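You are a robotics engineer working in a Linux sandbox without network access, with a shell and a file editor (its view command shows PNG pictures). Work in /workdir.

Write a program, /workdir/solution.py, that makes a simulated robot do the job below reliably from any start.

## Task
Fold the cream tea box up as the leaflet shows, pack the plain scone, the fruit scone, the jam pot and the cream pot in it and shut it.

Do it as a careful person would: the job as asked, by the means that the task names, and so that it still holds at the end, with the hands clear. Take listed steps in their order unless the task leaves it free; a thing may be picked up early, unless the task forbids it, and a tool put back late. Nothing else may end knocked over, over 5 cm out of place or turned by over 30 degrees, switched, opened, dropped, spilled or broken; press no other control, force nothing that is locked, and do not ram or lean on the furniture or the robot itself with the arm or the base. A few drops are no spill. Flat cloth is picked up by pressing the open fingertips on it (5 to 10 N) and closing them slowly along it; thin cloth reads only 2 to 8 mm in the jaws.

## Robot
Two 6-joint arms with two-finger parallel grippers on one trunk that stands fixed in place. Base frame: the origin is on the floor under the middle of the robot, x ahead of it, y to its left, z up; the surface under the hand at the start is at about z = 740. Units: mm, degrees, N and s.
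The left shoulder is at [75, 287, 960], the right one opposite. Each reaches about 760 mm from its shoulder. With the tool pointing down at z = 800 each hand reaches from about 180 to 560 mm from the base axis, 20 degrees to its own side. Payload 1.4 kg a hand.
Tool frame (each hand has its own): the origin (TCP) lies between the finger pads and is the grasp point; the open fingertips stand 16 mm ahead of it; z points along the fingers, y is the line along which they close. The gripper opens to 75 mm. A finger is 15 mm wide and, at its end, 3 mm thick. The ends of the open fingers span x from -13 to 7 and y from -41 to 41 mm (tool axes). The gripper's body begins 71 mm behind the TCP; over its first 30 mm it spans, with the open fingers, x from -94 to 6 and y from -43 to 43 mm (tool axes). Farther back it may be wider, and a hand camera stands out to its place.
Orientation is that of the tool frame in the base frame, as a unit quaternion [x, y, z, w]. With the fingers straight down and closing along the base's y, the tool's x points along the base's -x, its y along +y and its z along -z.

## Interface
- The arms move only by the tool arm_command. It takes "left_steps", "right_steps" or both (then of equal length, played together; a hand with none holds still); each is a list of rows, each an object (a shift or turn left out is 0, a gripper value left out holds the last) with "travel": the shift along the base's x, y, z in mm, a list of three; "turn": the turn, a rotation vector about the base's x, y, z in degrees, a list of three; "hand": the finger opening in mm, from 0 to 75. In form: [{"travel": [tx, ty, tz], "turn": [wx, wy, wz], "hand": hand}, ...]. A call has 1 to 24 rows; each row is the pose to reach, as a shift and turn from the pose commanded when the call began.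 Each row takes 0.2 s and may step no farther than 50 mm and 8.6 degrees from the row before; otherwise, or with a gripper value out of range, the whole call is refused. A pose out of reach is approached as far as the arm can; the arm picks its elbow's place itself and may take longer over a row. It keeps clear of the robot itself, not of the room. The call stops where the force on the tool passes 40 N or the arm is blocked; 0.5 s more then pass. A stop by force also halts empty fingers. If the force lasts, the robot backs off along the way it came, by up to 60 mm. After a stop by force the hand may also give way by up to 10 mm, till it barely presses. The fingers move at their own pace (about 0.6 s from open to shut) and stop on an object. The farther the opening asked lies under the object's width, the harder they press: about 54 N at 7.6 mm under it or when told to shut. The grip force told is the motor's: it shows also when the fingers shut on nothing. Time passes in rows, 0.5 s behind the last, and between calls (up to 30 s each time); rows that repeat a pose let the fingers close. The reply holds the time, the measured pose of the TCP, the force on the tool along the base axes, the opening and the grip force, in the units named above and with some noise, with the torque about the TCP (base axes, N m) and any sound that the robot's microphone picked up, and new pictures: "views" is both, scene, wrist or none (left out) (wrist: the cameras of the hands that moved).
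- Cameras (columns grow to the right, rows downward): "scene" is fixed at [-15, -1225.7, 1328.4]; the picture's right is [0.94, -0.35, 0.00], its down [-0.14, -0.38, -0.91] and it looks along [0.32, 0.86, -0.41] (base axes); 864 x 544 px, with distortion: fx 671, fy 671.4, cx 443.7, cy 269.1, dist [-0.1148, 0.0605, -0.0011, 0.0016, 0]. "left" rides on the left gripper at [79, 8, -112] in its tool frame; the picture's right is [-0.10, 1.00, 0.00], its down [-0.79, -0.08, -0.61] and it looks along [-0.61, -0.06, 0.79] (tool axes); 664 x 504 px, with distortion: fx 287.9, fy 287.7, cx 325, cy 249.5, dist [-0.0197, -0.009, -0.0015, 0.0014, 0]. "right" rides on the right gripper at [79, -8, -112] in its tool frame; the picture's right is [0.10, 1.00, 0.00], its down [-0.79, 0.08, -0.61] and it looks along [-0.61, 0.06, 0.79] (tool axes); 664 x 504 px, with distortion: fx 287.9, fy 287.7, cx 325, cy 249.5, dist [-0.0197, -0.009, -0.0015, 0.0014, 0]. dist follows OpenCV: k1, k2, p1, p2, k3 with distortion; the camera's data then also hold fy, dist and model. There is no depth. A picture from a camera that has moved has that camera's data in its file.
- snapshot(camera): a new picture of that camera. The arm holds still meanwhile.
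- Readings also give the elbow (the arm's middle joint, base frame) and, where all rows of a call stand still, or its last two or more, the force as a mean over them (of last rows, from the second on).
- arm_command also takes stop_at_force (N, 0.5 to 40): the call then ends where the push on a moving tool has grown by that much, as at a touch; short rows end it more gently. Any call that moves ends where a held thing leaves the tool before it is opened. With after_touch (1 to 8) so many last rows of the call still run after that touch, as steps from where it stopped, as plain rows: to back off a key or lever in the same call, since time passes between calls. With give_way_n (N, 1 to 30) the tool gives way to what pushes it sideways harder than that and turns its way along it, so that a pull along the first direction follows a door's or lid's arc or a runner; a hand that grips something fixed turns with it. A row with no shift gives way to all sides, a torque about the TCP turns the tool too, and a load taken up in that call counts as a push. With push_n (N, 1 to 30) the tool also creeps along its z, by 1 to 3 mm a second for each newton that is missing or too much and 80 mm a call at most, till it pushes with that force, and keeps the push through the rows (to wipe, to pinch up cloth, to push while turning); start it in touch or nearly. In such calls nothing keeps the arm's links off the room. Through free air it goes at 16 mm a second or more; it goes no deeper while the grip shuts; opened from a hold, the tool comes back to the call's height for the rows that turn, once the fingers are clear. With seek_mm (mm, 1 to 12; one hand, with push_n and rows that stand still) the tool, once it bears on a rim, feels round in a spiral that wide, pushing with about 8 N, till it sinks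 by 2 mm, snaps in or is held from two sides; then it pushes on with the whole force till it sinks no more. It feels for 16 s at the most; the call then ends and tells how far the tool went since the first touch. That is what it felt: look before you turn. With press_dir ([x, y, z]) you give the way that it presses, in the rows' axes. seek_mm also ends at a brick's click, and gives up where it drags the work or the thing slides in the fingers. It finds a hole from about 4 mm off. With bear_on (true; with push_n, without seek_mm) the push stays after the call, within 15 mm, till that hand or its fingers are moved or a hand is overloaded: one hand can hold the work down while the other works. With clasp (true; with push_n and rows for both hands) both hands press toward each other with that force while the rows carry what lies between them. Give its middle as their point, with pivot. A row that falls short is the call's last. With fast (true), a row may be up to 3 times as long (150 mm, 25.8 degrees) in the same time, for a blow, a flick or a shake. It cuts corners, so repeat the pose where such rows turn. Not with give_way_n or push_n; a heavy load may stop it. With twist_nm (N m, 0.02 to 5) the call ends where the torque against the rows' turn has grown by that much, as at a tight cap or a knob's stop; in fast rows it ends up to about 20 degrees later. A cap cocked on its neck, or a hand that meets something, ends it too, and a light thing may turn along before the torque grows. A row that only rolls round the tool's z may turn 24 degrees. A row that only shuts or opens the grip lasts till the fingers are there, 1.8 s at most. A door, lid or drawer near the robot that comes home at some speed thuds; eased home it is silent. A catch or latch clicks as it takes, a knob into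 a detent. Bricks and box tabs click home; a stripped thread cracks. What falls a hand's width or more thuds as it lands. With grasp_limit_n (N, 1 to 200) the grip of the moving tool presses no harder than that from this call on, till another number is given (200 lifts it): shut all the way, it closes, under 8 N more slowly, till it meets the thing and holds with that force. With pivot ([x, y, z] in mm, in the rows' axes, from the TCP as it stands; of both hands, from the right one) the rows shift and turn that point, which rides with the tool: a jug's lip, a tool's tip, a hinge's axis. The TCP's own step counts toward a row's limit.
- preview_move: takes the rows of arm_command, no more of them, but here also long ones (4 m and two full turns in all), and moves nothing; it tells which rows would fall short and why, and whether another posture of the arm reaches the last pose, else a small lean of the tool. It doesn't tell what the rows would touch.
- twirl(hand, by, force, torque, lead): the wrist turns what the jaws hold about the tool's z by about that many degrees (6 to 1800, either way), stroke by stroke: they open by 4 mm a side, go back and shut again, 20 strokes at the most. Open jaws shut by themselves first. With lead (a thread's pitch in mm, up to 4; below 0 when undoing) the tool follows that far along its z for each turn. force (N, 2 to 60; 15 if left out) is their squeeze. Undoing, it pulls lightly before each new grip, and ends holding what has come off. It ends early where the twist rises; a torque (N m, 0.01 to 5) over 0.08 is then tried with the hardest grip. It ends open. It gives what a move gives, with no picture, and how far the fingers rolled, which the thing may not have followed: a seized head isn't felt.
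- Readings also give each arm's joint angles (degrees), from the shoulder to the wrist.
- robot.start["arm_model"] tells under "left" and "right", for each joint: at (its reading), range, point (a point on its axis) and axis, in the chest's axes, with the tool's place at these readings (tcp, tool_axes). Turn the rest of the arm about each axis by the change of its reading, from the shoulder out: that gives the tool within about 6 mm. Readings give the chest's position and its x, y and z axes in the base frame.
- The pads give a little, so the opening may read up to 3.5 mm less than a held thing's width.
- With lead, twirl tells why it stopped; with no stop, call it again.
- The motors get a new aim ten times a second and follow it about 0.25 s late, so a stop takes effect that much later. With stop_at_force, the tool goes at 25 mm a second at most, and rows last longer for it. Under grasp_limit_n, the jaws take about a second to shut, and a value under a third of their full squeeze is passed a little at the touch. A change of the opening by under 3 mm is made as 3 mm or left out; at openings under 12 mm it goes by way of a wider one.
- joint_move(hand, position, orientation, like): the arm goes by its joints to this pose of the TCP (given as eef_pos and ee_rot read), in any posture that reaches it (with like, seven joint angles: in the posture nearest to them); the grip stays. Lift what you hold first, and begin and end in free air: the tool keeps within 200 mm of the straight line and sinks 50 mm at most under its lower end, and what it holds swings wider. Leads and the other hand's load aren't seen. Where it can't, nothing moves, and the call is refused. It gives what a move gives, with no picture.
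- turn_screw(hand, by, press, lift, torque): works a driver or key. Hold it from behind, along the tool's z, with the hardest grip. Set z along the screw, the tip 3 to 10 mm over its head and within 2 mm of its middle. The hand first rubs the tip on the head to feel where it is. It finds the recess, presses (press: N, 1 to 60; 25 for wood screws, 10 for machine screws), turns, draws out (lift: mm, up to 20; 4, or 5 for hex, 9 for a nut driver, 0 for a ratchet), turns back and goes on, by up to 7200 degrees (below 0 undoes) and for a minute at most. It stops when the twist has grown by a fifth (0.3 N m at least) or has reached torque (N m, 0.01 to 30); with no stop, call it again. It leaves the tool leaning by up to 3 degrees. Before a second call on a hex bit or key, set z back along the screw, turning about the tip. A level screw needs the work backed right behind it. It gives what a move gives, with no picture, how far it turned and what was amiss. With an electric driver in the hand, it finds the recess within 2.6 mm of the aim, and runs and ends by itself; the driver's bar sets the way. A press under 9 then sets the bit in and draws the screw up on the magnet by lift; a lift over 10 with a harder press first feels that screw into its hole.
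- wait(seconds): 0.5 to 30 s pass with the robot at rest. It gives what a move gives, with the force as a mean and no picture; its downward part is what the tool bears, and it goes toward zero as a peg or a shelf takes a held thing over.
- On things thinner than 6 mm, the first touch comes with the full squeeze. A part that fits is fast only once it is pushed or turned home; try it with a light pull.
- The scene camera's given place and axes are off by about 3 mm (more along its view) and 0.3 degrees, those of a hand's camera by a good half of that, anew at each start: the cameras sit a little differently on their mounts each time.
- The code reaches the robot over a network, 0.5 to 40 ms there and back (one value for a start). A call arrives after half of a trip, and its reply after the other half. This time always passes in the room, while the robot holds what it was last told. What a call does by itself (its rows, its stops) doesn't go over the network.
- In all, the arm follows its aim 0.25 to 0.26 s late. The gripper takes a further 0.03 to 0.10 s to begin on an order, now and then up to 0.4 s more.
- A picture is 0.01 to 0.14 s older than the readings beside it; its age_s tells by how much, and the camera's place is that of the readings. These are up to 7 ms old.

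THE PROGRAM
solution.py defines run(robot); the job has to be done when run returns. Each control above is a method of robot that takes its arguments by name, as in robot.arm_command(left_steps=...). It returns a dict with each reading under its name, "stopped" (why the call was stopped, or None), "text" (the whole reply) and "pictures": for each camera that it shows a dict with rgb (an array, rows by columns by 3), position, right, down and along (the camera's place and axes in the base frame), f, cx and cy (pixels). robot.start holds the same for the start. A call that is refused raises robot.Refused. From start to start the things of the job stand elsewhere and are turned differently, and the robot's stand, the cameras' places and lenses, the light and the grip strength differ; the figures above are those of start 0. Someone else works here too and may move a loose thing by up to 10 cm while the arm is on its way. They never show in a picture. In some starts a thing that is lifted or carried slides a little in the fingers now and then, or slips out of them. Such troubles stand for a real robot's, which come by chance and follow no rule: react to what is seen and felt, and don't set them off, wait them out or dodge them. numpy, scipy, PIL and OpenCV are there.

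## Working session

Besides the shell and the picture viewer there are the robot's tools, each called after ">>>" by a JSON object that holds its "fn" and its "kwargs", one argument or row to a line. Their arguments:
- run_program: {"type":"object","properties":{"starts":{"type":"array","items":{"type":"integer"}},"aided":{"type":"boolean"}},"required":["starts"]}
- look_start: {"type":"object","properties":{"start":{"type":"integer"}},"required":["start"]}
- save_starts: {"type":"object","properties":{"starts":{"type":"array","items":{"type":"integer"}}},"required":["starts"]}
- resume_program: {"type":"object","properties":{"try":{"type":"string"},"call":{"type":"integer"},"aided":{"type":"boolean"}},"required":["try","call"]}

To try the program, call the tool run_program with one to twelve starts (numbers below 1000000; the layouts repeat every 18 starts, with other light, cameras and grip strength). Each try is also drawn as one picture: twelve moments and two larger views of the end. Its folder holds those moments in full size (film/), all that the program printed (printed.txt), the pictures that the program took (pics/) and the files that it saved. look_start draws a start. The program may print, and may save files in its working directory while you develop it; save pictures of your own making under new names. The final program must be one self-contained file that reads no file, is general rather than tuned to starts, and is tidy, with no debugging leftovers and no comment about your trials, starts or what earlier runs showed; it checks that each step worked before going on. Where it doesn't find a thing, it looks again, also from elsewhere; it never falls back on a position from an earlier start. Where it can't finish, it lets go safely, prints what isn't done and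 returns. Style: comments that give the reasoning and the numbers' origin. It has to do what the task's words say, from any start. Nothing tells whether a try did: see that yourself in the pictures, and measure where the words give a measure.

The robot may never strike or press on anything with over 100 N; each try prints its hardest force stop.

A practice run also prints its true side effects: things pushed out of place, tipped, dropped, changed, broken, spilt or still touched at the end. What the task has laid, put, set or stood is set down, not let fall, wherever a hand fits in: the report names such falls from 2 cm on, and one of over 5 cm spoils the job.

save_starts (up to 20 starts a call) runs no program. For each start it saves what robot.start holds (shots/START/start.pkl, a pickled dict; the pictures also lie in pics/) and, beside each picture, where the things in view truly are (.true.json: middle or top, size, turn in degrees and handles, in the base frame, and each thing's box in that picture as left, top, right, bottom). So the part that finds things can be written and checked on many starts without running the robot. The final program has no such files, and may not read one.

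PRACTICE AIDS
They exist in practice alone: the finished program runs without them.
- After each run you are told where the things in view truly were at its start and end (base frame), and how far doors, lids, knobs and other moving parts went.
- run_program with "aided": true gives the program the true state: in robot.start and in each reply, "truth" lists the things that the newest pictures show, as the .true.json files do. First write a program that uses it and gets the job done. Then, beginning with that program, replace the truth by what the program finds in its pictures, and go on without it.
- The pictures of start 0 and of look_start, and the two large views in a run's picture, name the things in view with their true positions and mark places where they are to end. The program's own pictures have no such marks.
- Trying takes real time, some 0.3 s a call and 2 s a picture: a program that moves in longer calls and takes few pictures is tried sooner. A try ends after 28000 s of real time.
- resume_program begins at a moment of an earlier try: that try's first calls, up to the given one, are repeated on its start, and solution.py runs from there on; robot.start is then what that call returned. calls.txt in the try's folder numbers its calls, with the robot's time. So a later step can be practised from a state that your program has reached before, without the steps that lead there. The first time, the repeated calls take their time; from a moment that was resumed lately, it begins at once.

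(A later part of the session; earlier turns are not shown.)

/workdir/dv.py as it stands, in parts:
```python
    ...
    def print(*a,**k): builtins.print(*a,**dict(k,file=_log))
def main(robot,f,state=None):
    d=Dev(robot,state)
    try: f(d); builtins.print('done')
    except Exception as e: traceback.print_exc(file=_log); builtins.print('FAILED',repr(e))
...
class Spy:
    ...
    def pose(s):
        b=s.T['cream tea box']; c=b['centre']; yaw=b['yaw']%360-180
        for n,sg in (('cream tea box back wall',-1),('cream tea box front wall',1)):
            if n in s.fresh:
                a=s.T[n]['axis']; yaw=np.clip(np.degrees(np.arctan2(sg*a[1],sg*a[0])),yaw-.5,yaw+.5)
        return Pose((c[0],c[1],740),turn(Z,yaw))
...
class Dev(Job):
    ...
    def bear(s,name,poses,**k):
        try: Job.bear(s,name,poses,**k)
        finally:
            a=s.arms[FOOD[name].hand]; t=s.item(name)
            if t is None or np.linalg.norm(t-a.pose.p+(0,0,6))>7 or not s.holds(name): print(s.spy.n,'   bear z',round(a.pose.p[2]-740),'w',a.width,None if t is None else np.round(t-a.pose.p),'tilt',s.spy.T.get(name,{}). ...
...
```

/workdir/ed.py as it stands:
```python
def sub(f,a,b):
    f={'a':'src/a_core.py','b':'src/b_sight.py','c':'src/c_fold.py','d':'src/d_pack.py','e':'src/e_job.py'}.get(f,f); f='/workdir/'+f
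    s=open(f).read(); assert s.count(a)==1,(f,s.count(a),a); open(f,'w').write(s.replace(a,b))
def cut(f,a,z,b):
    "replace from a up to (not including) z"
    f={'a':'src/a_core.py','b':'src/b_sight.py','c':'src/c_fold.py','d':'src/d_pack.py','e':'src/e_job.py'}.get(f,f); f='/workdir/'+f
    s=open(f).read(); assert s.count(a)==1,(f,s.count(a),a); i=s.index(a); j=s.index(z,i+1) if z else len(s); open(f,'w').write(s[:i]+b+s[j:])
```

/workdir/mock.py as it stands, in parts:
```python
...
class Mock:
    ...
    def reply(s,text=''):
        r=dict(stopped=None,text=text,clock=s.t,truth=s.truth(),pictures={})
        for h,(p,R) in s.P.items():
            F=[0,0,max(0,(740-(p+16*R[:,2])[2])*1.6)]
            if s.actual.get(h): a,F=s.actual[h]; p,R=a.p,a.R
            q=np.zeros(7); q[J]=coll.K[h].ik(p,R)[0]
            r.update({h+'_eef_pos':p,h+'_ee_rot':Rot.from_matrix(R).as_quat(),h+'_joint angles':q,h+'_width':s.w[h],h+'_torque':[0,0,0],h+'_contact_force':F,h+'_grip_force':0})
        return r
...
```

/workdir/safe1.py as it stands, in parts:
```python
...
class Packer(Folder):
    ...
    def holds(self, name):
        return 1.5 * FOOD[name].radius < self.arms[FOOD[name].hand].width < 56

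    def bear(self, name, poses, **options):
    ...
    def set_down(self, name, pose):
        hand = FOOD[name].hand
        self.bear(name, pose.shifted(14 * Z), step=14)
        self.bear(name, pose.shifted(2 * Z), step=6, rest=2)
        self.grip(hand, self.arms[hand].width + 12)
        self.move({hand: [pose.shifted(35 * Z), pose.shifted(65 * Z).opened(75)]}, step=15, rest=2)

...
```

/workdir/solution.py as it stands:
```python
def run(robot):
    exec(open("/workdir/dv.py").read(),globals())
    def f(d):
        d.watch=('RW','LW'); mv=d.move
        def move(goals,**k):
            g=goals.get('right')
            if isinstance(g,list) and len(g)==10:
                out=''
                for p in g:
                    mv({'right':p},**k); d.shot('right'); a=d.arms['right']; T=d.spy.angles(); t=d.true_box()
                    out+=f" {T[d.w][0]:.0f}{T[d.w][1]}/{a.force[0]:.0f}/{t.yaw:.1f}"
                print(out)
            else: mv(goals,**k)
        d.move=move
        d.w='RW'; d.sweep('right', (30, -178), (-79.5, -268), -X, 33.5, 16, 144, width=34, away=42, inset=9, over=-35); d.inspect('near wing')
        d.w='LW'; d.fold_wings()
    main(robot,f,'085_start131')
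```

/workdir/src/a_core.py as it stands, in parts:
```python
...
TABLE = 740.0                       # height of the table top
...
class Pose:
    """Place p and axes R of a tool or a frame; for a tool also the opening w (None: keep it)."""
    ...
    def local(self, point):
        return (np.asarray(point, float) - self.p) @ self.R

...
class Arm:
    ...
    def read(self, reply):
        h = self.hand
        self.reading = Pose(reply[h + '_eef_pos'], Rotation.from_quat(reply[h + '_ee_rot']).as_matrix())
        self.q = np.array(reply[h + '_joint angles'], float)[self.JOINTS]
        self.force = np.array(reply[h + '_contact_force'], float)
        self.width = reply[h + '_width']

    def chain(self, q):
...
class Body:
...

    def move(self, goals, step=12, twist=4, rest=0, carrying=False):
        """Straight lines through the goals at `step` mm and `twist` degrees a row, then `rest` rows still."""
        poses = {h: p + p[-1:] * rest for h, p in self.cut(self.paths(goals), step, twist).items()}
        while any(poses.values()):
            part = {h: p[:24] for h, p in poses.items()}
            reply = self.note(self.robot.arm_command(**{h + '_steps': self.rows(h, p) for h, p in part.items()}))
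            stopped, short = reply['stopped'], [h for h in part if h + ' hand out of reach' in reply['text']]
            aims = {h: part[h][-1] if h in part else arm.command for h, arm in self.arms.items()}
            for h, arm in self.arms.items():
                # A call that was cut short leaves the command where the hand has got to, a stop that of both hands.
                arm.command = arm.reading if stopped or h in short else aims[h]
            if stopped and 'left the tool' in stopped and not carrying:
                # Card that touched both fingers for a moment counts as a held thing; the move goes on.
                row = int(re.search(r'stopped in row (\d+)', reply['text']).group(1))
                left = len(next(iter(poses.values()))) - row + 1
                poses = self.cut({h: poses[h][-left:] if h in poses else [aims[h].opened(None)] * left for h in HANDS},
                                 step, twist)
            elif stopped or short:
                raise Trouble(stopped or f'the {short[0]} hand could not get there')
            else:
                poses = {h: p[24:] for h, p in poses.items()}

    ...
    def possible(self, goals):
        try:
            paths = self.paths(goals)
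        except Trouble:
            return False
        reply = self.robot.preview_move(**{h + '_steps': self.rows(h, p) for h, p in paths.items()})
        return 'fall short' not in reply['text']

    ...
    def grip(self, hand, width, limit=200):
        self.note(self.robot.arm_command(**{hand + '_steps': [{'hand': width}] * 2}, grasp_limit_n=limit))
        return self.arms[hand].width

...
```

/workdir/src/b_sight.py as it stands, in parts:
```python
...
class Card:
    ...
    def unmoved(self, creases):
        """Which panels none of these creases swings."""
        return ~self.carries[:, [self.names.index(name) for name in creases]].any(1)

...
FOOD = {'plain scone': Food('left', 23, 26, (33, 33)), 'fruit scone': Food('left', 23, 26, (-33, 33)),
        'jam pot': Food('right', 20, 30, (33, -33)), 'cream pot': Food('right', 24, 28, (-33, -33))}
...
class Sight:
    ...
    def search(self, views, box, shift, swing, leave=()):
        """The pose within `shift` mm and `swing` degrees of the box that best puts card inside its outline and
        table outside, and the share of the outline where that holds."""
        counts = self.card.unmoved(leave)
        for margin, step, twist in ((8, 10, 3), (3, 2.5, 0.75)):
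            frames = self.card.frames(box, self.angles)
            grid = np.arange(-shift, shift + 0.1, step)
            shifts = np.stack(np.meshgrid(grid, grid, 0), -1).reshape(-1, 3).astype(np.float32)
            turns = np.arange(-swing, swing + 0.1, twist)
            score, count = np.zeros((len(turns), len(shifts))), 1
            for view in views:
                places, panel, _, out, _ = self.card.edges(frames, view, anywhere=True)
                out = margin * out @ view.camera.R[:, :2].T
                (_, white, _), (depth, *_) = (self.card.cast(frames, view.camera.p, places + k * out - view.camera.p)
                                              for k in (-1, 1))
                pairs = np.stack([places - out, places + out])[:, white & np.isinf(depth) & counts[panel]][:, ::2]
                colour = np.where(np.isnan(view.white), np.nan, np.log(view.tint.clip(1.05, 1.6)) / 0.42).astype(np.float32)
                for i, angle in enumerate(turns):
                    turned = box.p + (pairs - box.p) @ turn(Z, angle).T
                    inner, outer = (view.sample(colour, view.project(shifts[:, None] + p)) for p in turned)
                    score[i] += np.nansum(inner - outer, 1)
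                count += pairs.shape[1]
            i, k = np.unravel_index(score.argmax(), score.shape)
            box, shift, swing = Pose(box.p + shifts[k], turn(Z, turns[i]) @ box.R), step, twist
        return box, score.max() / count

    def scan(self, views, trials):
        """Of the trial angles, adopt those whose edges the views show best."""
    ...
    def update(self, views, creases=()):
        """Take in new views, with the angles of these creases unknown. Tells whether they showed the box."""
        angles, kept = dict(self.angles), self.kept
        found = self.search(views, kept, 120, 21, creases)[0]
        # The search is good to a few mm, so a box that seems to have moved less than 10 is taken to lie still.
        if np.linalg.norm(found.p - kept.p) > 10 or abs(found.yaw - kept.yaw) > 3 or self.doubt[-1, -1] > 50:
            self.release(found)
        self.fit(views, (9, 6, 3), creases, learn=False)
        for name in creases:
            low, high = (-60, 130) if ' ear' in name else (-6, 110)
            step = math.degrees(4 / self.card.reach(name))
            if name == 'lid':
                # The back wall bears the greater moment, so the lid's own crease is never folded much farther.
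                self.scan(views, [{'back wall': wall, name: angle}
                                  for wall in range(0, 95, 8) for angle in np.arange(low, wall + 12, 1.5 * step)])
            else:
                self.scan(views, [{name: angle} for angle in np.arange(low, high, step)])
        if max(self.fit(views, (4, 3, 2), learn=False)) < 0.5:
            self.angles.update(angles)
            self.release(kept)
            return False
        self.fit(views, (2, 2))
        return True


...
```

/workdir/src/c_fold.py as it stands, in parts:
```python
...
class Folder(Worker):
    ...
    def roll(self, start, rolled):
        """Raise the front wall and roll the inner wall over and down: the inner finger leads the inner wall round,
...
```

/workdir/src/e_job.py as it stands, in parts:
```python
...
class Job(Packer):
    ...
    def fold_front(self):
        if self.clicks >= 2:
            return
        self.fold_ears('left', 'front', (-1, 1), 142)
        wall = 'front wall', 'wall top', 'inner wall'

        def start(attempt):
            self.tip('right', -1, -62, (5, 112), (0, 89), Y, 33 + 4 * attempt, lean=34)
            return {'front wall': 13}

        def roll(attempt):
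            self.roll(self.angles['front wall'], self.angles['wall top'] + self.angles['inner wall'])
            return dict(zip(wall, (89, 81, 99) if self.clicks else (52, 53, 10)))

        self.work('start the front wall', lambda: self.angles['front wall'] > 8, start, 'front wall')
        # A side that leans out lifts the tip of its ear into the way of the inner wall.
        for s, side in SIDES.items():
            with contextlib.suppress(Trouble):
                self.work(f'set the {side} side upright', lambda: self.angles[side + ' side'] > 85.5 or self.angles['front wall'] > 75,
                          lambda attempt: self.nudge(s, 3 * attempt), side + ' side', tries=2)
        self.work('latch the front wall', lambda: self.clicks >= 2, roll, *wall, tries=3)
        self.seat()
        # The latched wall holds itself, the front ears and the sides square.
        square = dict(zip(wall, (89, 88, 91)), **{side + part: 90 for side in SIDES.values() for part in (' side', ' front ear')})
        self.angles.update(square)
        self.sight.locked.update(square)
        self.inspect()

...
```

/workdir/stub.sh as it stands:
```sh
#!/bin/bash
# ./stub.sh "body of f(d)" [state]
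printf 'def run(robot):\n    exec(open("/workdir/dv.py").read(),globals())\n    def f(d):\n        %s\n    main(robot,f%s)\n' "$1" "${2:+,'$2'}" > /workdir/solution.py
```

```bash
cd /workdir; python3 lg.py 085_start128 | cut -c1-7000; echo; python3 lg.py 085_start137 0 262
```

```text
12 survey box[441.1 114 ] -37.0 edge 288 [-0.2 0.1 1.5] [1 0.3 -0.1] | 12 PEEL | 12 SLIDE [374 50] | 24 i [86 85] box[380.7 57 ] -8.2 | 24 SLIDE [374 50] | 35 i [87 85] (378,51) -1.3 LW=3/0 | floor -3.8 | held LS=27 BW=8 | held LS=45 BW=15 | 63 i [89 86] box[378.6 51 ] -1.4 LS=16/17 LBE=4/0 | 63 SWEEP left 43 16 146 4 | held LS=143 LFE=-18 LBE=-18 | 79 i [90 86] (377,51) -0.9 LS=85/84 LFE=-6/-6 LBE=-5/-6 | 79 TIP left 1 45 46 | 79 HAUL [410 86] | 93 i [87 87] (411,83) -0.5 | held RS=45 BW=14 | 112 i [92 82] (412,83) -0.3 RS=19/17 | 112 SWEEP right 43 19 150 4 | 112 HAUL [374 50] | 126 i [90 84] (375,50) 0.2 | 130 a [88 78] (375,50) 0.1 RS=16/17 | held RS=146 RFE=-26 RBE=-26 | 142 i [89 93] (377,51) 0.5 RS=86/86 RFE=-12/-12 RBE=-11/-12 | 142 EARS left [-1, 1] 142 | held RFE=141 | held LS=77 RFE=83 LFE=145 | 162 i [91 84] box[376.8 50 ] 0.6 RS=82/81 LS=77/77? RFE=84/83 LFE=87/86 LW=6/1? | 162 TIP right -1 -62 33 | held RS=89 FW=33 | 181 i [92 82] (375,52) 0.7 RS=87/86 FW=12/12 | 181 NUDGE 1 0 | 195 i [91 81] (376,52) 0.8 LS=86/85? | 195 ROLL 12 2 | ! 207 ['stopped in row 3 (left hand): the held thing left the tool | ! 208 ['stopped in row 18 (right hand): FORCE 41 N | latch the front wall: stopped in row 18 (right hand): FORCE 41 N | ! 209 ['stopped in row 3 (left hand): the held thing left the tool | 218 i [71 79] (374,52) 1.0 LS=86/89? FW=67/50 WT=79/57 IW=-1/25 | 218 ROLL 67 79 | 222 a [82 79] (374,53) 0.9 LS=85/85 FW=53/50 WT=77/57 IW=-1/25 | ! 233 ['heard: click, click', 'stops so far: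 1, the hardest at 41 N'] | 242 i [86 85] (375,51) 1.0 LS=90/89? RFE=85/90 LFE=88/90 FW=91/89 WT=88/80 IW=21/99 | 242 SEAT | 246 a [80 83] (374,50) 0.8 RFE=84/90 WT=88/80 IW=21/99 | 254 i [86 83] (372,50) 0.9 RS=90/89 RFE=90/90 WT=88/87 IW=91/92 | 254 EARS right [1, -1] 146 | 258 a [82 35] (374,50) 1.0 LW=2/1 | held LBE=157 | held RBE=148 LBE=93 | 274 i [86 86] (372,51) 0.8 RBE=88/88 LBE=93/93? | 274 TIP left 1 0 43 | 274 HAUL [404 86] | 278 a [91 87] (372,51) 0.8 LW=5/1? | 288 i [88 85] (402,88) 0.3 | 292 a [77 78] (402,87) 0.2 LW=2/1? | held BW=52~ RW=38 | 307 i [87 76] (404,85) 0.4 RW=11/15 | 307 SWEEP right 34 11 144 | 311 a [83 68] (404,84) 0.3 RW=16/15 | held RW=148 | 323 i [90 70] box[403.8 85 ] 0.7 RW=89/88 | 323 TIP left -1 0 43 | held BW=-9 LID=13 LW=33 | 342 i [81 86] (405,85) 1.2 LW=17/13 | 342 SWEEP right 34 17 144 | 342 HAUL [365 44] | 346 a [90 87] (404,85) 1.4 LW=18/13 | 356 i [79 89] (364,44) 0.5 | 362 a [79 64] (364,43) 0.5 RW=85/88 LW=13/13 | held LW=154 | 374 i [78 85] (369,38) -1.8 RW=88/88 LW=91/92 | 374 TIP left -1 -30 38 | held BW=-26 LID=-9 FL=47 | 393 i [69 60] (367,36) -2.0 RBE=82/88 LBE=99/93? BW=1/8~ FL=17/18? | 393 SWEEP right 34 17 94 | 397 a [39 74] (367,35) -2.1 LBE=99/93 BW=2/-6 LID=-3/2 FL=14/18 | held BW=-5 LID=4 FL=99 | 409 i [74 66] (369,31) -2.1 RBE=85/87 LBE=96/93? BW=1/2~ LID=-2/4 FL=59/58 | 409 LIFT_LID | 413 a [67 87] (369,31) -2.3 LID=-2/4 | held BW=56~ | 428 i [85 87] (370,29) -2.6 BW=21/20~ LID=-3/-1 | 428 RAISE_WALL | 432 a [88 30] (369,29) -2.5 LBE=92/93 | held BW=91~ LID=17 | 444 i [87 87] (371,29) -2.6 RBE=88/88 BW=47/44~ LID=1/5 | 451 see plain [513 489 745] 0.93 | 451 CARRY plain scone | 455 see plain [516 492 745] 0.98 | 457 see plain [516 492 745] 0.97 | 464 carry [54 74] (370,29) -2.4 LID=2/9~ | 465 bear z 80 w 39.5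 [4 -2 -12] tilt 1 | 466 bear z 38 w 39.5 [4 0 -13] tilt 1 | 470 see plain [406 63 743] 0.90 | 473 see fruit [589 444 745] 0.79 | 476 see fruit [585 445 745] 0.92 | 476 CARRY fruit scone | 480 see fruit [595 449 745] 0.97 | 482 see fruit [596 450 745] 0.98 | 486 bear z 82 w 41.0 [6 -5 -7] tilt 1 | 489 carry [69 71] (369,29) -2.4 LID=2/9~ | 490 bear z 83 w 41.0 [6 -5 -8] tilt 1 | 491 bear z 39 w 41.0 [5 -4 -15] tilt 1 | 495 see fruit [342 64 743] 0.85 | 500 see jam p [521 -292 745] 0.55 | 503 see jam p [519 -292 745] 0.55 | 506 see jam p [524 -287 745] 0.54 | 509 see jam p [538 -283 745] 0.57 | 509 CARRY jam pot | 513 see jam p [541 -284 745] 0.83 | 515 see jam p [540 -284 745] 0.74 | 518 bear z 79 w 38.8 [10 2 -6] tilt 0 | 519 bear z 80 w 38.8 [9 -1 -6] tilt 1 | 520 bear z 221 w 38.8 [9 0 -5] tilt 1 | 525 carry [68 70] (370,29) -2.5 LID=2/5? LW=88/92 | 531 see jam p [406 -6 743] 0.92 | 534 see cream [536 -373 745] 0.65 | 534 CARRY cream pot | 538 see cream [537 -373 745] 0.91 | 540 see cream [537 -373 745] 0.86 | 543 bear z 78 w 46.7 [9 2 -7] tilt 0 | 544 bear z 80 w 46.7 [8 0 -8] tilt 1 | 545 bear z 221 w 46.7 [7 -1 -10] tilt 4 | 550 carry [66 85] box[370.4 29 ] -2.5 LW=91/92? | 552 bear z 37 w 46.7 [2 -1 -13] tilt 4 | 556 see cream [339 -3 743] 0.95 | 560 i [85 85] (371,29) -2.4 LID=1/5 LW=93/92 | 560 SHUT_LID | held BW=87 LID=95 FL=84 | 580 i FAILED [27 11] (371,29) -2.4 LBE=93/89? BW=88/87 LID=94/95 FL=85/85 | 586 i [69 74] (370,34) -2.3 | END (370,34) -2.3 RS=90/90 LS=90/90? RFE=90/90 LFE=90/90? RBE=88/89 LBE=93/89? FW=89/89 WT=88/87 IW=91/92 BW=87/87 LID=93/95 FL=85/85 RW=89/88 LW=94/92?

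12 survey (474,50) -30.6 edge 300 [0.3 1.5 0.8] [-1.9 -0.1 -0.3] | 12 PEEL | 12 SLIDE [383 44] | 24 i [85 87] (395,44) -10.2 | 24 SLIDE [383 44] | 35 i [89 78] (386,44) -2.7 | floor -3.8 | held LS=27 BW=8 | held LS=46 BW=14 | 64 i [90 88] (386,46) -2.8 LS=16/17 LBE=3/0 LW=3/1 | 64 SWEEP left 43 16 146 4 | 68 a [76 90] (386,45) -2.9 LW=-0/1? | held LS=146 LFE=-28 LBE=-27 | 80 i [90 88] (385,45) -2.2 LS=87/86 LFE=-12/-12 LBE=-11/-12 | 80 TIP left 1 45 46 | 80 HAUL [422 38] | 94 i [88 87] (419,35) -0.7 LW=3/1? | held RS=44 BW=14 | 113 i [93 90] (421,35) -0.5 RS=19/17 | 113 SWEEP right 43 19 150 4 | 113 HAUL [383 38] | 127 i [91 86] (384,37) -0.2 | 131 a [90 81] (384,37) -0.2 RS=16/17 | held RS=146 RFE=-26 RBE=-26 | 143 i [91 94] (386,37) 0.2 RS=86/86 RFE=-12/-11 RBE=-11/-11 | 143 EARS left [-1, 1] 142 | 147 a [73 72] (385,36) 0.2 RBE=-13/-11 | held RFE=139 | held LS=77 RFE=82 LFE=146 | 163 i [89 85] (385,36) 0.1 RS=82/81 LS=79/77? RFE=83/82 LFE=87/86 RBE=-10/-11 | 163 TIP right -1 -62 33 | held RS=88 FW=33 | 182 i [91 81] (383,39) 0.1 RS=87/86 FW=12/13 | 182 NUDGE 1 0 | 196 i [89 86] (384,39) 0.2 LS=88/87? | 196 ROLL 12 2 | ! 209 ['stopped in row 1 (left hand): the held thing left the tool | ! 210 ['stopped in row 5 (right hand): FORCE 43 N | latch the front wall: stopped in row 5 (right hand): FORCE 43 N | 219 i [62 81] (383,43) -0.1 FW=59/50 WT=79/53 IW=-1/40 | 219 ROLL 59 78 | 223 a [83 78] box[383.9 44 ] -0.1 FW=54/50 WT=86/53 IW=-0/40 | ! 234 ['heard: click, click', 'stops so far: 1, the hardest at 43 N'] | 243 i [85 84] (384,42) -0.1 RFE=85/90 LFE=85/90 FW=91/89 WT=93/80 IW=65/99 | 243 SEAT | 247 a [86 83] (384,42) -0.3 RFE=85/90 LFE=85/90 WT=94/80 IW=66/99 | 255 i [85 83] (382,41) -0.2 RS=90/89 RFE=90/90 LFE=90/90 WT=88/85 IW=91/94 | 255 EARS right [1, -1] 146
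```

```bash
cd /workdir; cat > t1.py <<'E'
def run(robot):
    exec(open("/workdir/dv.py").read(),globals())
    def f(d):
        nt=d.note
        def note(r):
            nt(r); a=d.arms['right']; b=d.arms['left']
            print(d.spy.n,'R',a.reading.p-a.command.p,a.force,'L',d.box.local(b.pose.at(TIP)),b.force,b.width,r['left_grip_force'],r['stopped'] and r['text'][:600]); return r
        d.note=note
        d.roll(12,2)
    main(robot,f,'085_start128')
E
cp t1.py solution.py
```

```text
(no output)
```

>>> {"fn": "resume_program", "kwargs": {
  "try": "085_start128",
  "call": 195,
  "aided": true
}}

```text
start 128: the program ran to its end; ended at 366 s after 24 calls; force stops 0; side effects: none; picture: runs/089_start128/film.png
truly, at the start (base frame, mm): cream tea box middle [458.0, 111.0, 741.0], turned 142.0 degrees; plain scone middle [541.0, 491.0, 760.0], turned 151.0 degrees; cream tea box inside top [457.0, 109.0, 743.0], turned 142.0 degrees; fruit scone middle [620.0, 447.0, 760.0], turned -169.0 degrees; jam pot middle [561.0, -283.0, 760.0], turned 177.0 degrees; cream pot middle [555.0, -373.0, 759.0], turned 177.0 degrees; preserves tray middle [558.0, -328.0, 745.0], turned 177.0 degrees; cream tea box right front ear middle [443.0, 264.0, 741.0], turned to 0.0 degrees (shut 90.0, open 0.0); cream tea box lid flap middle [263.0, -140.0, 741.0], turned to 0.0 degrees (shut 90.0, open 0.0); cream tea box left lid wing middle [399.0, -121.0, 741.0], turned to 0.0 degrees (shut 90.0, open 0.0); cream tea box right side middle [374.0, 175.0, 741.0], turned to 0.0 degrees (shut 90.0, open 0.0); scone tray middle [580.0, 469.0, 745.0], turned -119.0 degrees
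truly, at the end (base frame, mm): cream tea box middle [392.0, 50.0, 741.0], turned -180.0 degrees; plain scone middle [541.0, 491.0, 760.0], turned 151.0 degrees; cream tea box inside top [392.0, 49.0, 743.0], turned -180.0 degrees; fruit scone middle [620.0, 447.0, 760.0], turned -169.0 degrees; jam pot middle [561.0, -287.0, 760.0], turned 177.0 degrees; cream pot middle [557.0, -377.0, 759.0], turned 177.0 degrees; cream tea box wall top middle [391.0, 136.0, 785.0], turned to 80.5 degrees (shut 90.0, open 0.0); cream tea box inner wall middle [391.0, 132.0, 764.0], turned to 98.4 degrees (shut 90.0, open 0.0); cream tea box front wall middle [391.0, 140.0, 763.0], turned to 89.4 degrees (shut 90.0, open 0.0); cream tea box right front ear middle [334.0, 136.0, 764.0], turned to 89.5 degrees (shut 90.0, open 0.0); cream tea box left front ear middle [449.0, 136.0, 764.0], turned to 89.5 degrees (shut 90.0, open 0.0); cream tea box back wall middle [393.0, -61.0, 742.0], turned to 0.3 degrees (shut 90.0, open 0.0); cream tea box right back ear middle [303.0, -60.0, 763.0], turned to -11.6 degrees (shut 90.0, open 0.0); cream tea box right side middle [307.0, 50.0, 763.0], turned to 88.6 degrees (shut 90.0, open 0.0); cream tea box left back ear middle [480.0, -59.0, 763.0], turned to -6.4 degrees (shut 90.0, open 0.0); cream tea box left side middle [476.0, 51.0, 763.0], turned to 88.6 degrees (shut 90.0, open 0.0)
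truly, parts that move: cream tea box right front ear turns from 90 (shut) to 0 (open) degrees: 0 at the start, -26.4 to 140.7 on the way, 89.5 at the end; cream tea box lid flap turns from 90 (shut) to 0 (open) degrees: 0 at the start, 0 to 0 on the way, 0 at the end; cream tea box left lid wing turns from 90 (shut) to 0 (open) degrees: 0 at the start, 0 to 1.4 on the way, 1.4 at the end; cream tea box right side turns from 90 (shut) to 0 (open) degrees: 0 at the start, -1.7 to 145.5 on the way, 88.6 at the end; cream tea box right back ear turns from 90 (shut) to 0 (open) degrees: 0 at the start, -26.4 to 1.8 on the way, -11.6 at the end; cream tea box lid turns from 90 (shut) to 0 (open) degrees: -0 at the start, -0.2 to 0.2 on the way, -0.1 at the end; cream tea box back wall turns from 90 (shut) to 0 (open) degrees: -0 at the start, -1.7 to 14.8 on the way, 0.3 at the end; cream tea box right lid wing turns from 90 (shut) to 0 (open) degrees: 0 at the start, 0 to 4.1 on the way, 1.3 at the end
done
```

```bash
cd /workdir; cut -c1-300 runs/$(ls runs | tail -1)/log.txt
```

```text
resumed inspect 326.6 326.6
195 327s ROLL 12 2
197 R [-26.6  69.5 -84.9] [-0.9 -0.4  1.2] L [ -0.9 190.2  40.8] [ 0.8 -0.5  1.7] 0.0 40.3 None
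199 331s    approach  [83 81] box[376.5  52.8] 0.6 err[0.7 0.6] -0.7 RS=87/86 LS=86/85 RFE=85/83 LFE=88/85 RBE=-12/-12 LBE=-7/-6 FW=13/12 LW=5/1?
200 R [ -5.8  -5.4 -31.6] [ 0.2 -0.8 20.5] L [ -1.  189.6  41.1] [-1.5  0.2  0.9] 0.0 40.5 None
201 R [15.6 19.6 14.5] [ 0.7  1.  25.2] L [ -1.2 189.6  41.1] [0.2 0.2 1.1] 0.0 40.5 None
202 R [26.8 32.9 23.4] [ 1.9  0.8 25.6] L [ -0.9 175.7   5.9] [ 3.   0.8 -1.9] 0.0 41.3 None
203 R [26.9 32.5 22.8] [ 0.1 -0.2 26. ] L [ -2.9 141.3  58.1] [ 0.3  1.4 -3. ] 0.0 40.6 None
204 R [26.9 32.5 22.8] [ 0.1  0.4 25.4] L [ -2.1 106.3  68.6] [-3.6  2.1 -0.4] 50.2 0.0 None
205 R [26.8 32.7 22.8] [ 0.7  0.3 25.1] L [ 0.2 77.6 36.3] [-0.5 -1.1  5. ] 45.6 2.0 None
206 R [26.8 32.7 22.9] [-0.1  0.8 25.9] L [ 0.1 75.2 21.7] [ 1.1 -1.4  4. ] 29.6 4.5 None
   ! 207 arm_command ['stopped in row 3 (left hand): the held thing left the tool; the commanded pose is now the measured one']
207 R [32.1 38.9 30.5] [ 0.5 -1.8 12.2] L [-0.6 73.5 18.3] [-1.2 -0.7  1.8] 29.3 1.6 clock: 348.3
left_eef_pos: [389.1, 117.3, 776.0]
left_ee_rot: [0.014, 0.999, -0.038, 0.029]
left_contact_force: [-1.2, -0.7, 1.8]
left_torque: [0.02, -0.03, 0.01]
left_width: 29.3
left_grip_force: 1.6
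left_joint angles: [25.2, 39.9, 0.0, 98.9, 36.4, 87.4, 23.6]
left_elbow: [231.0, 218.7, 1163.1]
right_eef_pos: [389.2, 1.5, 763.6]
right_ee_rot: [0.691, -0.663, -0.192, -0.214]
right_contact_force: [0.5, -1.8, 12.2]
right_torque: [0.0, 0.05, 0.06]
right_width: 0.0
right_grip_force: 38.2
right_joint angles: [37.3, 40.0, 0.0, 105.3, 12.0, 64.7, -49.9]
right_elbow: [211.0, -184.9, 1162.1]
left joint
208 R [ -7.5  -6.1 -11.1] [ 1.2 -0.4 36.9] L [ 0.  75.1  9.5] [-1.5 -0.1  3.8] 28.9 1.6 None
209 R [24.6 32.8 19.4] [ 0.  -1.5 36.2] L [ 0.  77.8  8.8] [ 2.  -2.2  5.3] 22.8 5.2 None
210 R [24.6 32.8 19.4] [ 0.7 -1.4 37. ] L [-0.7 78.6  9.1] [0.2 0.7 5.8] 17.1 26.3 None
211 R [24.5 32.9 19.4] [ 0.6 -0.8 36. ] L [-0.8 82.1  8.9] [-0.5 -0.1  4.4] 8.4 53.1 None
212 R [24.5 32.9 19.4] [ 1.1 -1.1 36.2] L [-0.2 84.1  9.1] [ 2.5 -2.1  7.1] 8.4 53.3 None
213 R [24.5 32.9 19.4] [ 0.  -1.3 36.6] L [-0.2 84.3  9.2] [ 1.9 -2.5  4.3] 8.7 18.6 None
   ! 214 arm_command ['heard: click, click']
214 R [24.6 33.  19.4] [ 0.9 -2.2 36.4] L [-1.5 83.7  0.3] [ 1.7 -0.2 20.5] 9.1 15.9 None
215 R [24.5 33.  19.4] [ 0.4 -1.7 37.5] L [-1.  83.7  3.3] [ 4.4 -1.7  1.7] 9.1 15.8 None
216 R [24.5 33.  19.4] [ 0.3 -0.9 36.6] L [-0.9 85.8  3.2] [-0.1  0.2 -0.7] 16.0 0.0 None
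217 R [24.5 33.  19.4] [ 0.5 -2.5 36.2] L [-1.6 89.2  3.5] [ 1.5 -0.2  0.3] 50.2 0.1 None
218 R [27.8 35.9 35. ] [ 0.2 -1.1 -0.7] L [-1.9 89.1  3.6] [1.1 0.  0.9] 50.2 0.0 None
219 R [-11.8 -10.5  41.8] [ 1.7  1.1 -1.8] L [-3.5 91.  66.1] [-2.1  0.2 -0.9] 50.2 0.1 None
```

```bash
cd /workdir; python3 - <<'E'
exec(open('ed.py').read())
sub('a','''        while any(poses.values()):
''','''        idle = {h: arm.reading for h, arm in self.arms.items() if h not in goals}
        while any(poses.values()):
''')
sub('a','''                # A call that was cut short leaves the command where the hand has got to, a stop that of both hands.
                arm.command = arm.reading if stopped or h in short else aims[h]
''','''                # A call that was cut short leaves the command where the hand has got to, a stop that of both hands.
                # An idle hand that was pressing has eased back since, unless it was the cause.
                stood = idle[h] if h in idle and f'({h} hand)' not in (stopped or '') else arm.reading
                arm.command = stood if stopped or h in short else aims[h]
''')
sub('b','''            else:
                self.scan(views, [{name: angle} for''','''            elif name == 'inner wall':
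                # The wall's three creases are seen as one shape: unrolled, sprung back part of the way, or rolled in.
                shapes = (0, 0), (25, 10), (42, 10), (55, 10), (55, 25), (55, 40), (55, 55)
                self.scan(views, [{'front wall': wall, 'wall top': top, name: inner} for wall, (top, inner) in
                                  [*itertools.product(range(0, 95, 4), shapes), (89, (80, 99))]])
            else:
                self.scan(views, [{name: angle} for''')
sub('e',"self.clicks >= 2, roll, *wall, tries=3)","self.clicks >= 2, roll, 'inner wall', tries=4)")
sub('b','''        counts = self.card.unmoved(leave)
        for margin''','''        counts = self.card.unmoved(leave)
        for margin''')
E
python3 - <<'E'
exec(open('/workdir/ed.py').read())
sub('e',"roll, 'inner wall', tries=4)","roll, *wall, tries=4)")
sub('b',"""        for name in creases:
            low, high""","""        for name in creases:
            low, high""")
E
python3 ev.py '081* 085*' 'inner wall'
```

```text
12 14s FW:1.0±0.6(12) IW:1.0±2.3(11) IWlo:-2.8±0.0(1) WT:2.0±1.9(12)
```

```bash
cd /workdir; python3 - <<'E'
exec(open('ed.py').read())
sub('a',"        self.width = reply[h + '_width']\n","        self.width, self.squeeze = reply[h + '_width'], reply[h + '_grip_force']\n")
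sub('a','rest=0, carrying=False):','rest=0, carrying=False, **options):')
sub('a',"for h, p in part.items()}))","for h, p in part.items()},\n                                                     **options))")
sub('d','''        return 1.5 * FOOD[name].radius < self.arms[FOOD[name].hand].width < 56
''','''        arm = self.arms[FOOD[name].hand]
        return 1.5 * FOOD[name].radius < arm.width < 56 and arm.squeeze > 1
''')
cut('d','''        except Trouble:
            if self.holds(name):''',None,'''        except (Trouble, self.robot.Refused):
            self.put_back(name, way, grasp)
            raise

    def put_back(self, name, way, grasp):
        """Return an item that is still in the hand by the way it came; failing that, lower it until it touches."""
        hand, arm = FOOD[name].hand, self.arms[FOOD[name].hand]
        for _ in range(3):
            with contextlib.suppress(Trouble, self.robot.Refused):
                if self.holds(name):
                    back = min(range(len(way)), key=lambda i: np.linalg.norm(way[i].p - arm.pose.p))
                    self.bear(name, way[back::-1], step=20)
                    self.set_down(name, grasp)
        if self.holds(name):
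            with contextlib.suppress(Trouble):
                self.bear(name, Pose((*arm.pose.p[:2], TABLE + self.GRIP), arm.pose.R), step=5, stop_at_force=6)
            self.grip(hand, 75)
''')
E
grep -n "grip_force" mock.py | head -3; ./stub.sh "whole(d)"
```

```text
41:            r.update({h+'_eef_pos':p,h+'_ee_rot':Rot.from_matrix(R).as_quat(),h+'_joint angles':q,h+'_width':s.w[h],h+'_torque':[0,0,0],h+'_contact_force':F,h+'_grip_force':0})
```

>>> {"fn": "run_program", "kwargs": {
  "starts": [144,145,147,148,149,150,151,153,154,157,158,160],
  "aided": true
}}

```text
start 144: the program ran to its end; ended at 870 s after 496 calls; force stops 0; side effects: none; picture: runs/090_start144/film.png
truly, at the start (base frame, mm): cream tea box middle [443.0, 8.0, 741.0], turned 176.0 degrees; plain scone middle [447.0, 347.0, 760.0], turned 157.0 degrees; cream tea box inside top [442.0, 6.0, 743.0], turned 176.0 degrees; fruit scone middle [530.0, 312.0, 760.0], turned -163.0 degrees; jam pot middle [465.0, -460.0, 760.0], turned 110.0 degrees; cream pot middle [380.0, -490.0, 759.0], turned 110.0 degrees; cream tea box right back ear middle [330.0, -95.0, 741.0], turned to 0.0 degrees (shut 90.0, open 0.0); cream tea box right lid wing middle [333.0, -205.0, 741.0], turned to 0.0 degrees (shut 90.0, open 0.0); cream tea box right front ear middle [344.0, 127.0, 741.0], turned to -0.0 degrees (shut 90.0, open 0.0); cream tea box right side middle [337.0, 15.0, 741.0], turned to 0.0 degrees (shut 90.0, open 0.0); cream tea box back wall middle [436.0, -103.0, 741.0], turned to -0.0 degrees (shut 90.0, open 0.0); cream tea box lid middle [429.0, -208.0, 741.0], turned to 0.0 degrees (shut 90.0, open 0.0); cream tea box lid flap middle [423.0, -309.0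, 741.0], turned to 0.0 degrees (shut 90.0, open 0.0); cream tea box front wall middle [450.0, 118.0, 741.0], turned to -0.0 degrees (shut 90.0, open 0.0); cream tea box wall top middle [451.0, 143.0, 741.0], turned to 0.0 degrees (shut 90.0, open 0.0); cream tea box inner wall middle [453.0, 168.0, 741.0], turned to 0.0 degrees (shut 90.0, open 0.0)
truly, at the end (base frame, mm): cream tea box inside top [404.0, 27.0, 743.0], turned 177.0 degrees; cream tea box lid middle [404.0, 21.0, 781.0], turned to 95.0 degrees (shut 90.0, open 0.0); cream tea box right lid wing middle [324.0, 27.0, 765.0], turned to 87.8 degrees (shut 90.0, open 0.0); cream tea box right side middle [320.0, 32.0, 763.0], turned to 89.6 degrees (shut 90.0, open 0.0); cream tea box wall top middle [408.0, 115.0, 785.0], turned to 88.3 degrees (shut 90.0, open 0.0); cream tea box inner wall middle [408.0, 111.0, 764.0], turned to 90.8 degrees (shut 90.0, open 0.0); cream tea box lid flap middle [408.0, 106.0, 761.0], turned to 84.5 degrees (shut 90.0, open 0.0); cream tea box front wall middle [408.0, 118.0, 763.0], turned to 89.3 degrees (shut 90.0, open 0.0); cream tea box right back ear middle [341.0, -55.0, 763.0], turned to 89.3 degrees (shut 90.0, open 0.0); cream tea box back wall middle [400.0, -62.0, 763.0], turned to 87.2 degrees (shut 90.0, open 0.0); cream tea box left lid wing middle [484.0, 20.0, 765.0], turned to 87.5 degrees (shut 90.0, open 0.0); cream tea box left side middle [488.0, 25.0, 763.0], turned to 90.1 degrees (shut 90.0, open 0.0); preserves tray middle [422.0, -475.0, 745.0], turned 110.0 degrees; scone tray middle [488.0, 329.0, 745.0], turned -113.0 degrees; box leaflet middle [702.0, -88.0, 873.0], turned -92.0 degrees
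truly, parts that move: cream tea box right back ear turns from 90 (shut) to 0 (open) degrees: 0 at the start, -29 to 147.7 on the way, 89.3 at the end; cream tea box right lid wing turns from 90 (shut) to 0 (open) degrees: 0 at the start, 0 to 148.3 on the way, 87.8 at the end; cream tea box right front ear turns from 90 (shut) to 0 (open) degrees: -0 at the start, -29 to 140.4 on the way, 89.5 at the end; cream tea box right side turns from 90 (shut) to 0 (open) degrees: 0 at the start, -0.1 to 146.8 on the way, 89.6 at the end; cream tea box back wall turns from 90 (shut) to 0 (open) degrees: -0 at the start, -25.5 to 90.8 on the way, 87.2 at the end; cream tea box lid turns from 90 (shut) to 0 (open) degrees: 0 at the start, -8.5 to 95.1 on the way, 95 at the end; cream tea box lid flap turns from 90 (shut) to 0 (open) degrees: 0 at the start, 0 to 123.9 on the way, 84.5 at the end; cream tea box front wall turns from 90 (shut) to 0 (open) degrees: -0 at the start, -0.1 to 90.1 on the way, 89.3 at the end
done

start 145: the program ran to its end; ended at 882 s after 496 calls; force stops 0; side effects: none; picture: runs/090_start145/film.png
truly, at the start (base frame, mm): cream tea box middle [393.0, 63.0, 741.0], turned 176.0 degrees; plain scone middle [462.0, 432.0, 760.0], turned 13.0 degrees; cream tea box inside top [393.0, 61.0, 743.0], turned 176.0 degrees; fruit scone middle [375.0, 412.0, 760.0], turned 53.0 degrees; jam pot middle [516.0, -422.0, 760.0], turned 15.0 degrees; cream pot middle [492.0, -335.0, 759.0], turned 15.0 degrees; cream tea box right front ear middle [296.0, 183.0, 741.0], turned to -0.0 degrees (shut 90.0, open 0.0); cream tea box right side middle [288.0, 71.0, 741.0], turned to 0.0 degrees (shut 90.0, open 0.0); cream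 tea box front wall middle [401.0, 173.0, 741.0], turned to -0.0 degrees (shut 90.0, open 0.0); cream tea box wall top middle [403.0, 198.0, 741.0], turned to 0.0 degrees (shut 90.0, open 0.0); cream tea box inner wall middle [405.0, 223.0, 741.0], turned to 0.0 degrees (shut 90.0, open 0.0); cream tea box lid flap middle [370.0, -253.0, 741.0], turned to 0.0 degrees (shut 90.0, open 0.0); preserves tray middle [504.0, -378.0, 745.0], turned 15.0 degrees; cream tea box right back ear middle [280.0, -39.0, 741.0], turned to 0.0 degrees (shut 90.0, open 0.0); cream tea box left front ear middle [507.0, 168.0, 741.0], turned to -0.0 degrees (shut 90.0, open 0.0); cream tea box back wall middle [385.0, -48.0, 741.0], turned to -0.0 degrees (shut 90.0, open 0.0)
truly, at the end (base frame, mm): cream tea box inside top [388.0, 48.0, 743.0], turned 176.0 degrees; cream tea box lid middle [387.0, 43.0, 781.0], turned to 95.0 degrees (shut 90.0, open 0.0); cream tea box right lid wing middle [308.0, 50.0, 765.0], turned to 90.3 degrees (shut 90.0, open 0.0); cream tea box right side middle [304.0, 56.0, 763.0], turned to 89.6 degrees (shut 90.0, open 0.0); cream tea box wall top middle [393.0, 136.0, 785.0], turned to 88.3 degrees (shut 90.0, open 0.0); cream tea box inner wall middle [393.0, 132.0, 764.0], turned to 90.7 degrees (shut 90.0, open 0.0); cream tea box lid flap middle [393.0, 128.0, 761.0], turned to 84.5 degrees (shut 90.0, open 0.0); cream tea box front wall middle [394.0, 139.0, 763.0], turned to 89.3 degrees (shut 90.0, open 0.0); cream tea box right back ear middle [323.0, -32.0, 763.0], turned to 89.3 degrees (shut 90.0, open 0.0); cream tea box back wall middle [382.0, -40.0, 763.0], turned to 87.2 degrees (shut 90.0, open 0.0); cream tea box left side middle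 [471.0, 45.0, 763.0], turned to 90.7 degrees (shut 90.0, open 0.0); preserves tray middle [504.0, -378.0, 745.0], turned 15.0 degrees; box leaflet middle [714.0, 51.0, 873.0], turned -80.0 degrees; scone tray middle [419.0, 422.0, 745.0], turned 103.0 degrees
truly, parts that move: cream tea box right front ear turns from 90 (shut) to 0 (open) degrees: -0 at the start, -27.9 to 142 on the way, 89.5 at the end; cream tea box right side turns from 90 (shut) to 0 (open) degrees: 0 at the start, 0 to 146.5 on the way, 89.6 at the end; cream tea box front wall turns from 90 (shut) to 0 (open) degrees: -0 at the start, -0.1 to 90 on the way, 89.3 at the end; cream tea box wall top turns from 90 (shut) to 0 (open) degrees: 0 at the start, 0 to 97.6 on the way, 88.3 at the end; cream tea box inner wall turns from 90 (shut) to 0 (open) degrees: 0 at the start, 0 to 109.8 on the way, 90.7 at the end; cream tea box lid flap turns from 90 (shut) to 0 (open) degrees: 0 at the start, 0 to 122.7 on the way, 84.5 at the end; cream tea box right back ear turns from 90 (shut) to 0 (open) degrees: 0 at the start, -27.9 to 148.2 on the way, 89.3 at the end; cream tea box left front ear turns from 90 (shut) to 0 (open) degrees: -0 at the start, -28.3 to 144.7 on the way, 89.6 at the end
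done

start 147: the program ran to its end; ended at 870 s after 492 calls; force stops 0; side effects: none; picture: runs/090_start147/film.png
truly, at the start (base frame, mm): cream tea box middle [344.0, 128.0, 741.0], turned 178.0 degrees; plain scone middle [429.0, 401.0, 760.0], turned -161.0 degrees; cream tea box inside top [344.0, 126.0, 743.0], turned 178.0 degrees; fruit scone middle [514.0, 430.0, 760.0], turned -121.0 degrees; jam pot middle [391.0, -420.0, 760.0], turned -23.0 degrees; cream pot middle [426.0, -337.0, 759.0], turned -23.0 degrees; cream tea box front wall middle [349.0, 239.0, 741.0], turned to -0.0 degrees (shut 90.0, open 0.0); cream tea box wall top middle [350.0, 264.0, 741.0], turned to 0.0 degrees (shut 90.0, open 0.0); cream tea box inner wall middle [351.0, 288.0, 741.0], turned to 0.0 degrees (shut 90.0, open 0.0); cream tea box right front ear middle [243.0, 245.0, 741.0], turned to -0.0 degrees (shut 90.0, open 0.0); cream tea box left front ear middle [454.0, 237.0, 741.0], turned to -0.0 degrees (shut 90.0, open 0.0); cream tea box right side middle [238.0, 133.0, 741.0], turned to 0.0 degrees (shut 90.0, open 0.0); cream tea box left side middle [450.0, 124.0, 741.0], turned to 0.0 degrees (shut 90.0, open 0.0); cream tea box right lid wing middle [239.0, -87.0, 741.0], turned to 0.0 degrees (shut 90.0, open 0.0); cream tea box lid middle [335.0, -88.0, 741.0], turned to 0.0 degrees (shut 90.0, open 0.0); cream tea box lid flap middle [331.0, -189.0, 741.0], turned to 0.0 degrees (shut 90.0, open 0.0)
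truly, at the end (base frame, mm): cream tea box middle [394.0, 76.0, 741.0], turned 179.0 degrees; cream tea box inside top [394.0, 75.0, 743.0], turned 179.0 degrees; cream tea box lid middle [393.0, 69.0, 781.0], turned to 95.0 degrees (shut 90.0, open 0.0); cream tea box right lid wing middle [314.0, 72.0, 765.0], turned to 90.1 degrees (shut 90.0, open 0.0); cream tea box wall top middle [394.0, 162.0, 785.0], turned to 88.0 degrees (shut 90.0, open 0.0); cream tea box right side middle [309.0, 77.0, 763.0], turned to 89.8 degrees (shut 90.0, open 0.0); cream tea box inner wall middle [394.0, 159.0, 764.0], turned to 91.0 degrees (shut 90.0, open 0.0); cream tea box lid flap middle [394.0, 154.0, 761.0], turned to 84.6 degrees (shut 90.0, open 0.0); cream tea box front wall middle [394.0, 166.0, 763.0], turned to 89.3 degrees (shut 90.0, open 0.0); cream tea box right back ear middle [333.0, -9.0, 763.0], turned to 89.3 degrees (shut 90.0, open 0.0); cream tea box back wall middle [393.0, -14.0, 763.0], turned to 87.2 degrees (shut 90.0, open 0.0); cream tea box left side middle [478.0, 76.0, 763.0], turned to 89.6 degrees (shut 90.0, open 0.0); preserves tray middle [411.0, -347.0, 745.0], turned -22.0 degrees; box leaflet middle [664.0, 45.0, 873.0], turned -85.0 degrees; scone tray middle [472.0, 416.0, 745.0], turned -71.0 degrees
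truly, parts that move: cream tea box front wall turns from 90 (shut) to 0 (open) degrees: -0 at the start, -0.1 to 90.1 on the way, 89.3 at the end; cream tea box wall top turns from 90 (shut) to 0 (open) degrees: 0 at the start, 0 to 97.6 on the way, 88 at the end; cream tea box inner wall turns from 90 (shut) to 0 (open) degrees: 0 at the start, 0 to 109.4 on the way, 91 at the end; cream tea box right front ear turns from 90 (shut) to 0 (open) degrees: -0 at the start, -30.9 to 143.1 on the way, 89.5 at the end; cream tea box left front ear turns from 90 (shut) to 0 (open) degrees: -0 at the start, -28.7 to 145.2 on the way, 89.5 at the end; cream tea box right side turns from 90 (shut) to 0 (open) degrees: 0 at the start, 0 to 147.2 on the way, 89.8 at the end; cream tea box left side turns from 90 (shut) to 0 (open) degrees: 0 at the start, 0 to 146.8 on the way, 89.6 at the end; cream tea box right lid wing turns from 90 (shut) to 0 (open) degrees: 0 at the start, 0 to 158.5 on the way, 90.1 at the end
done

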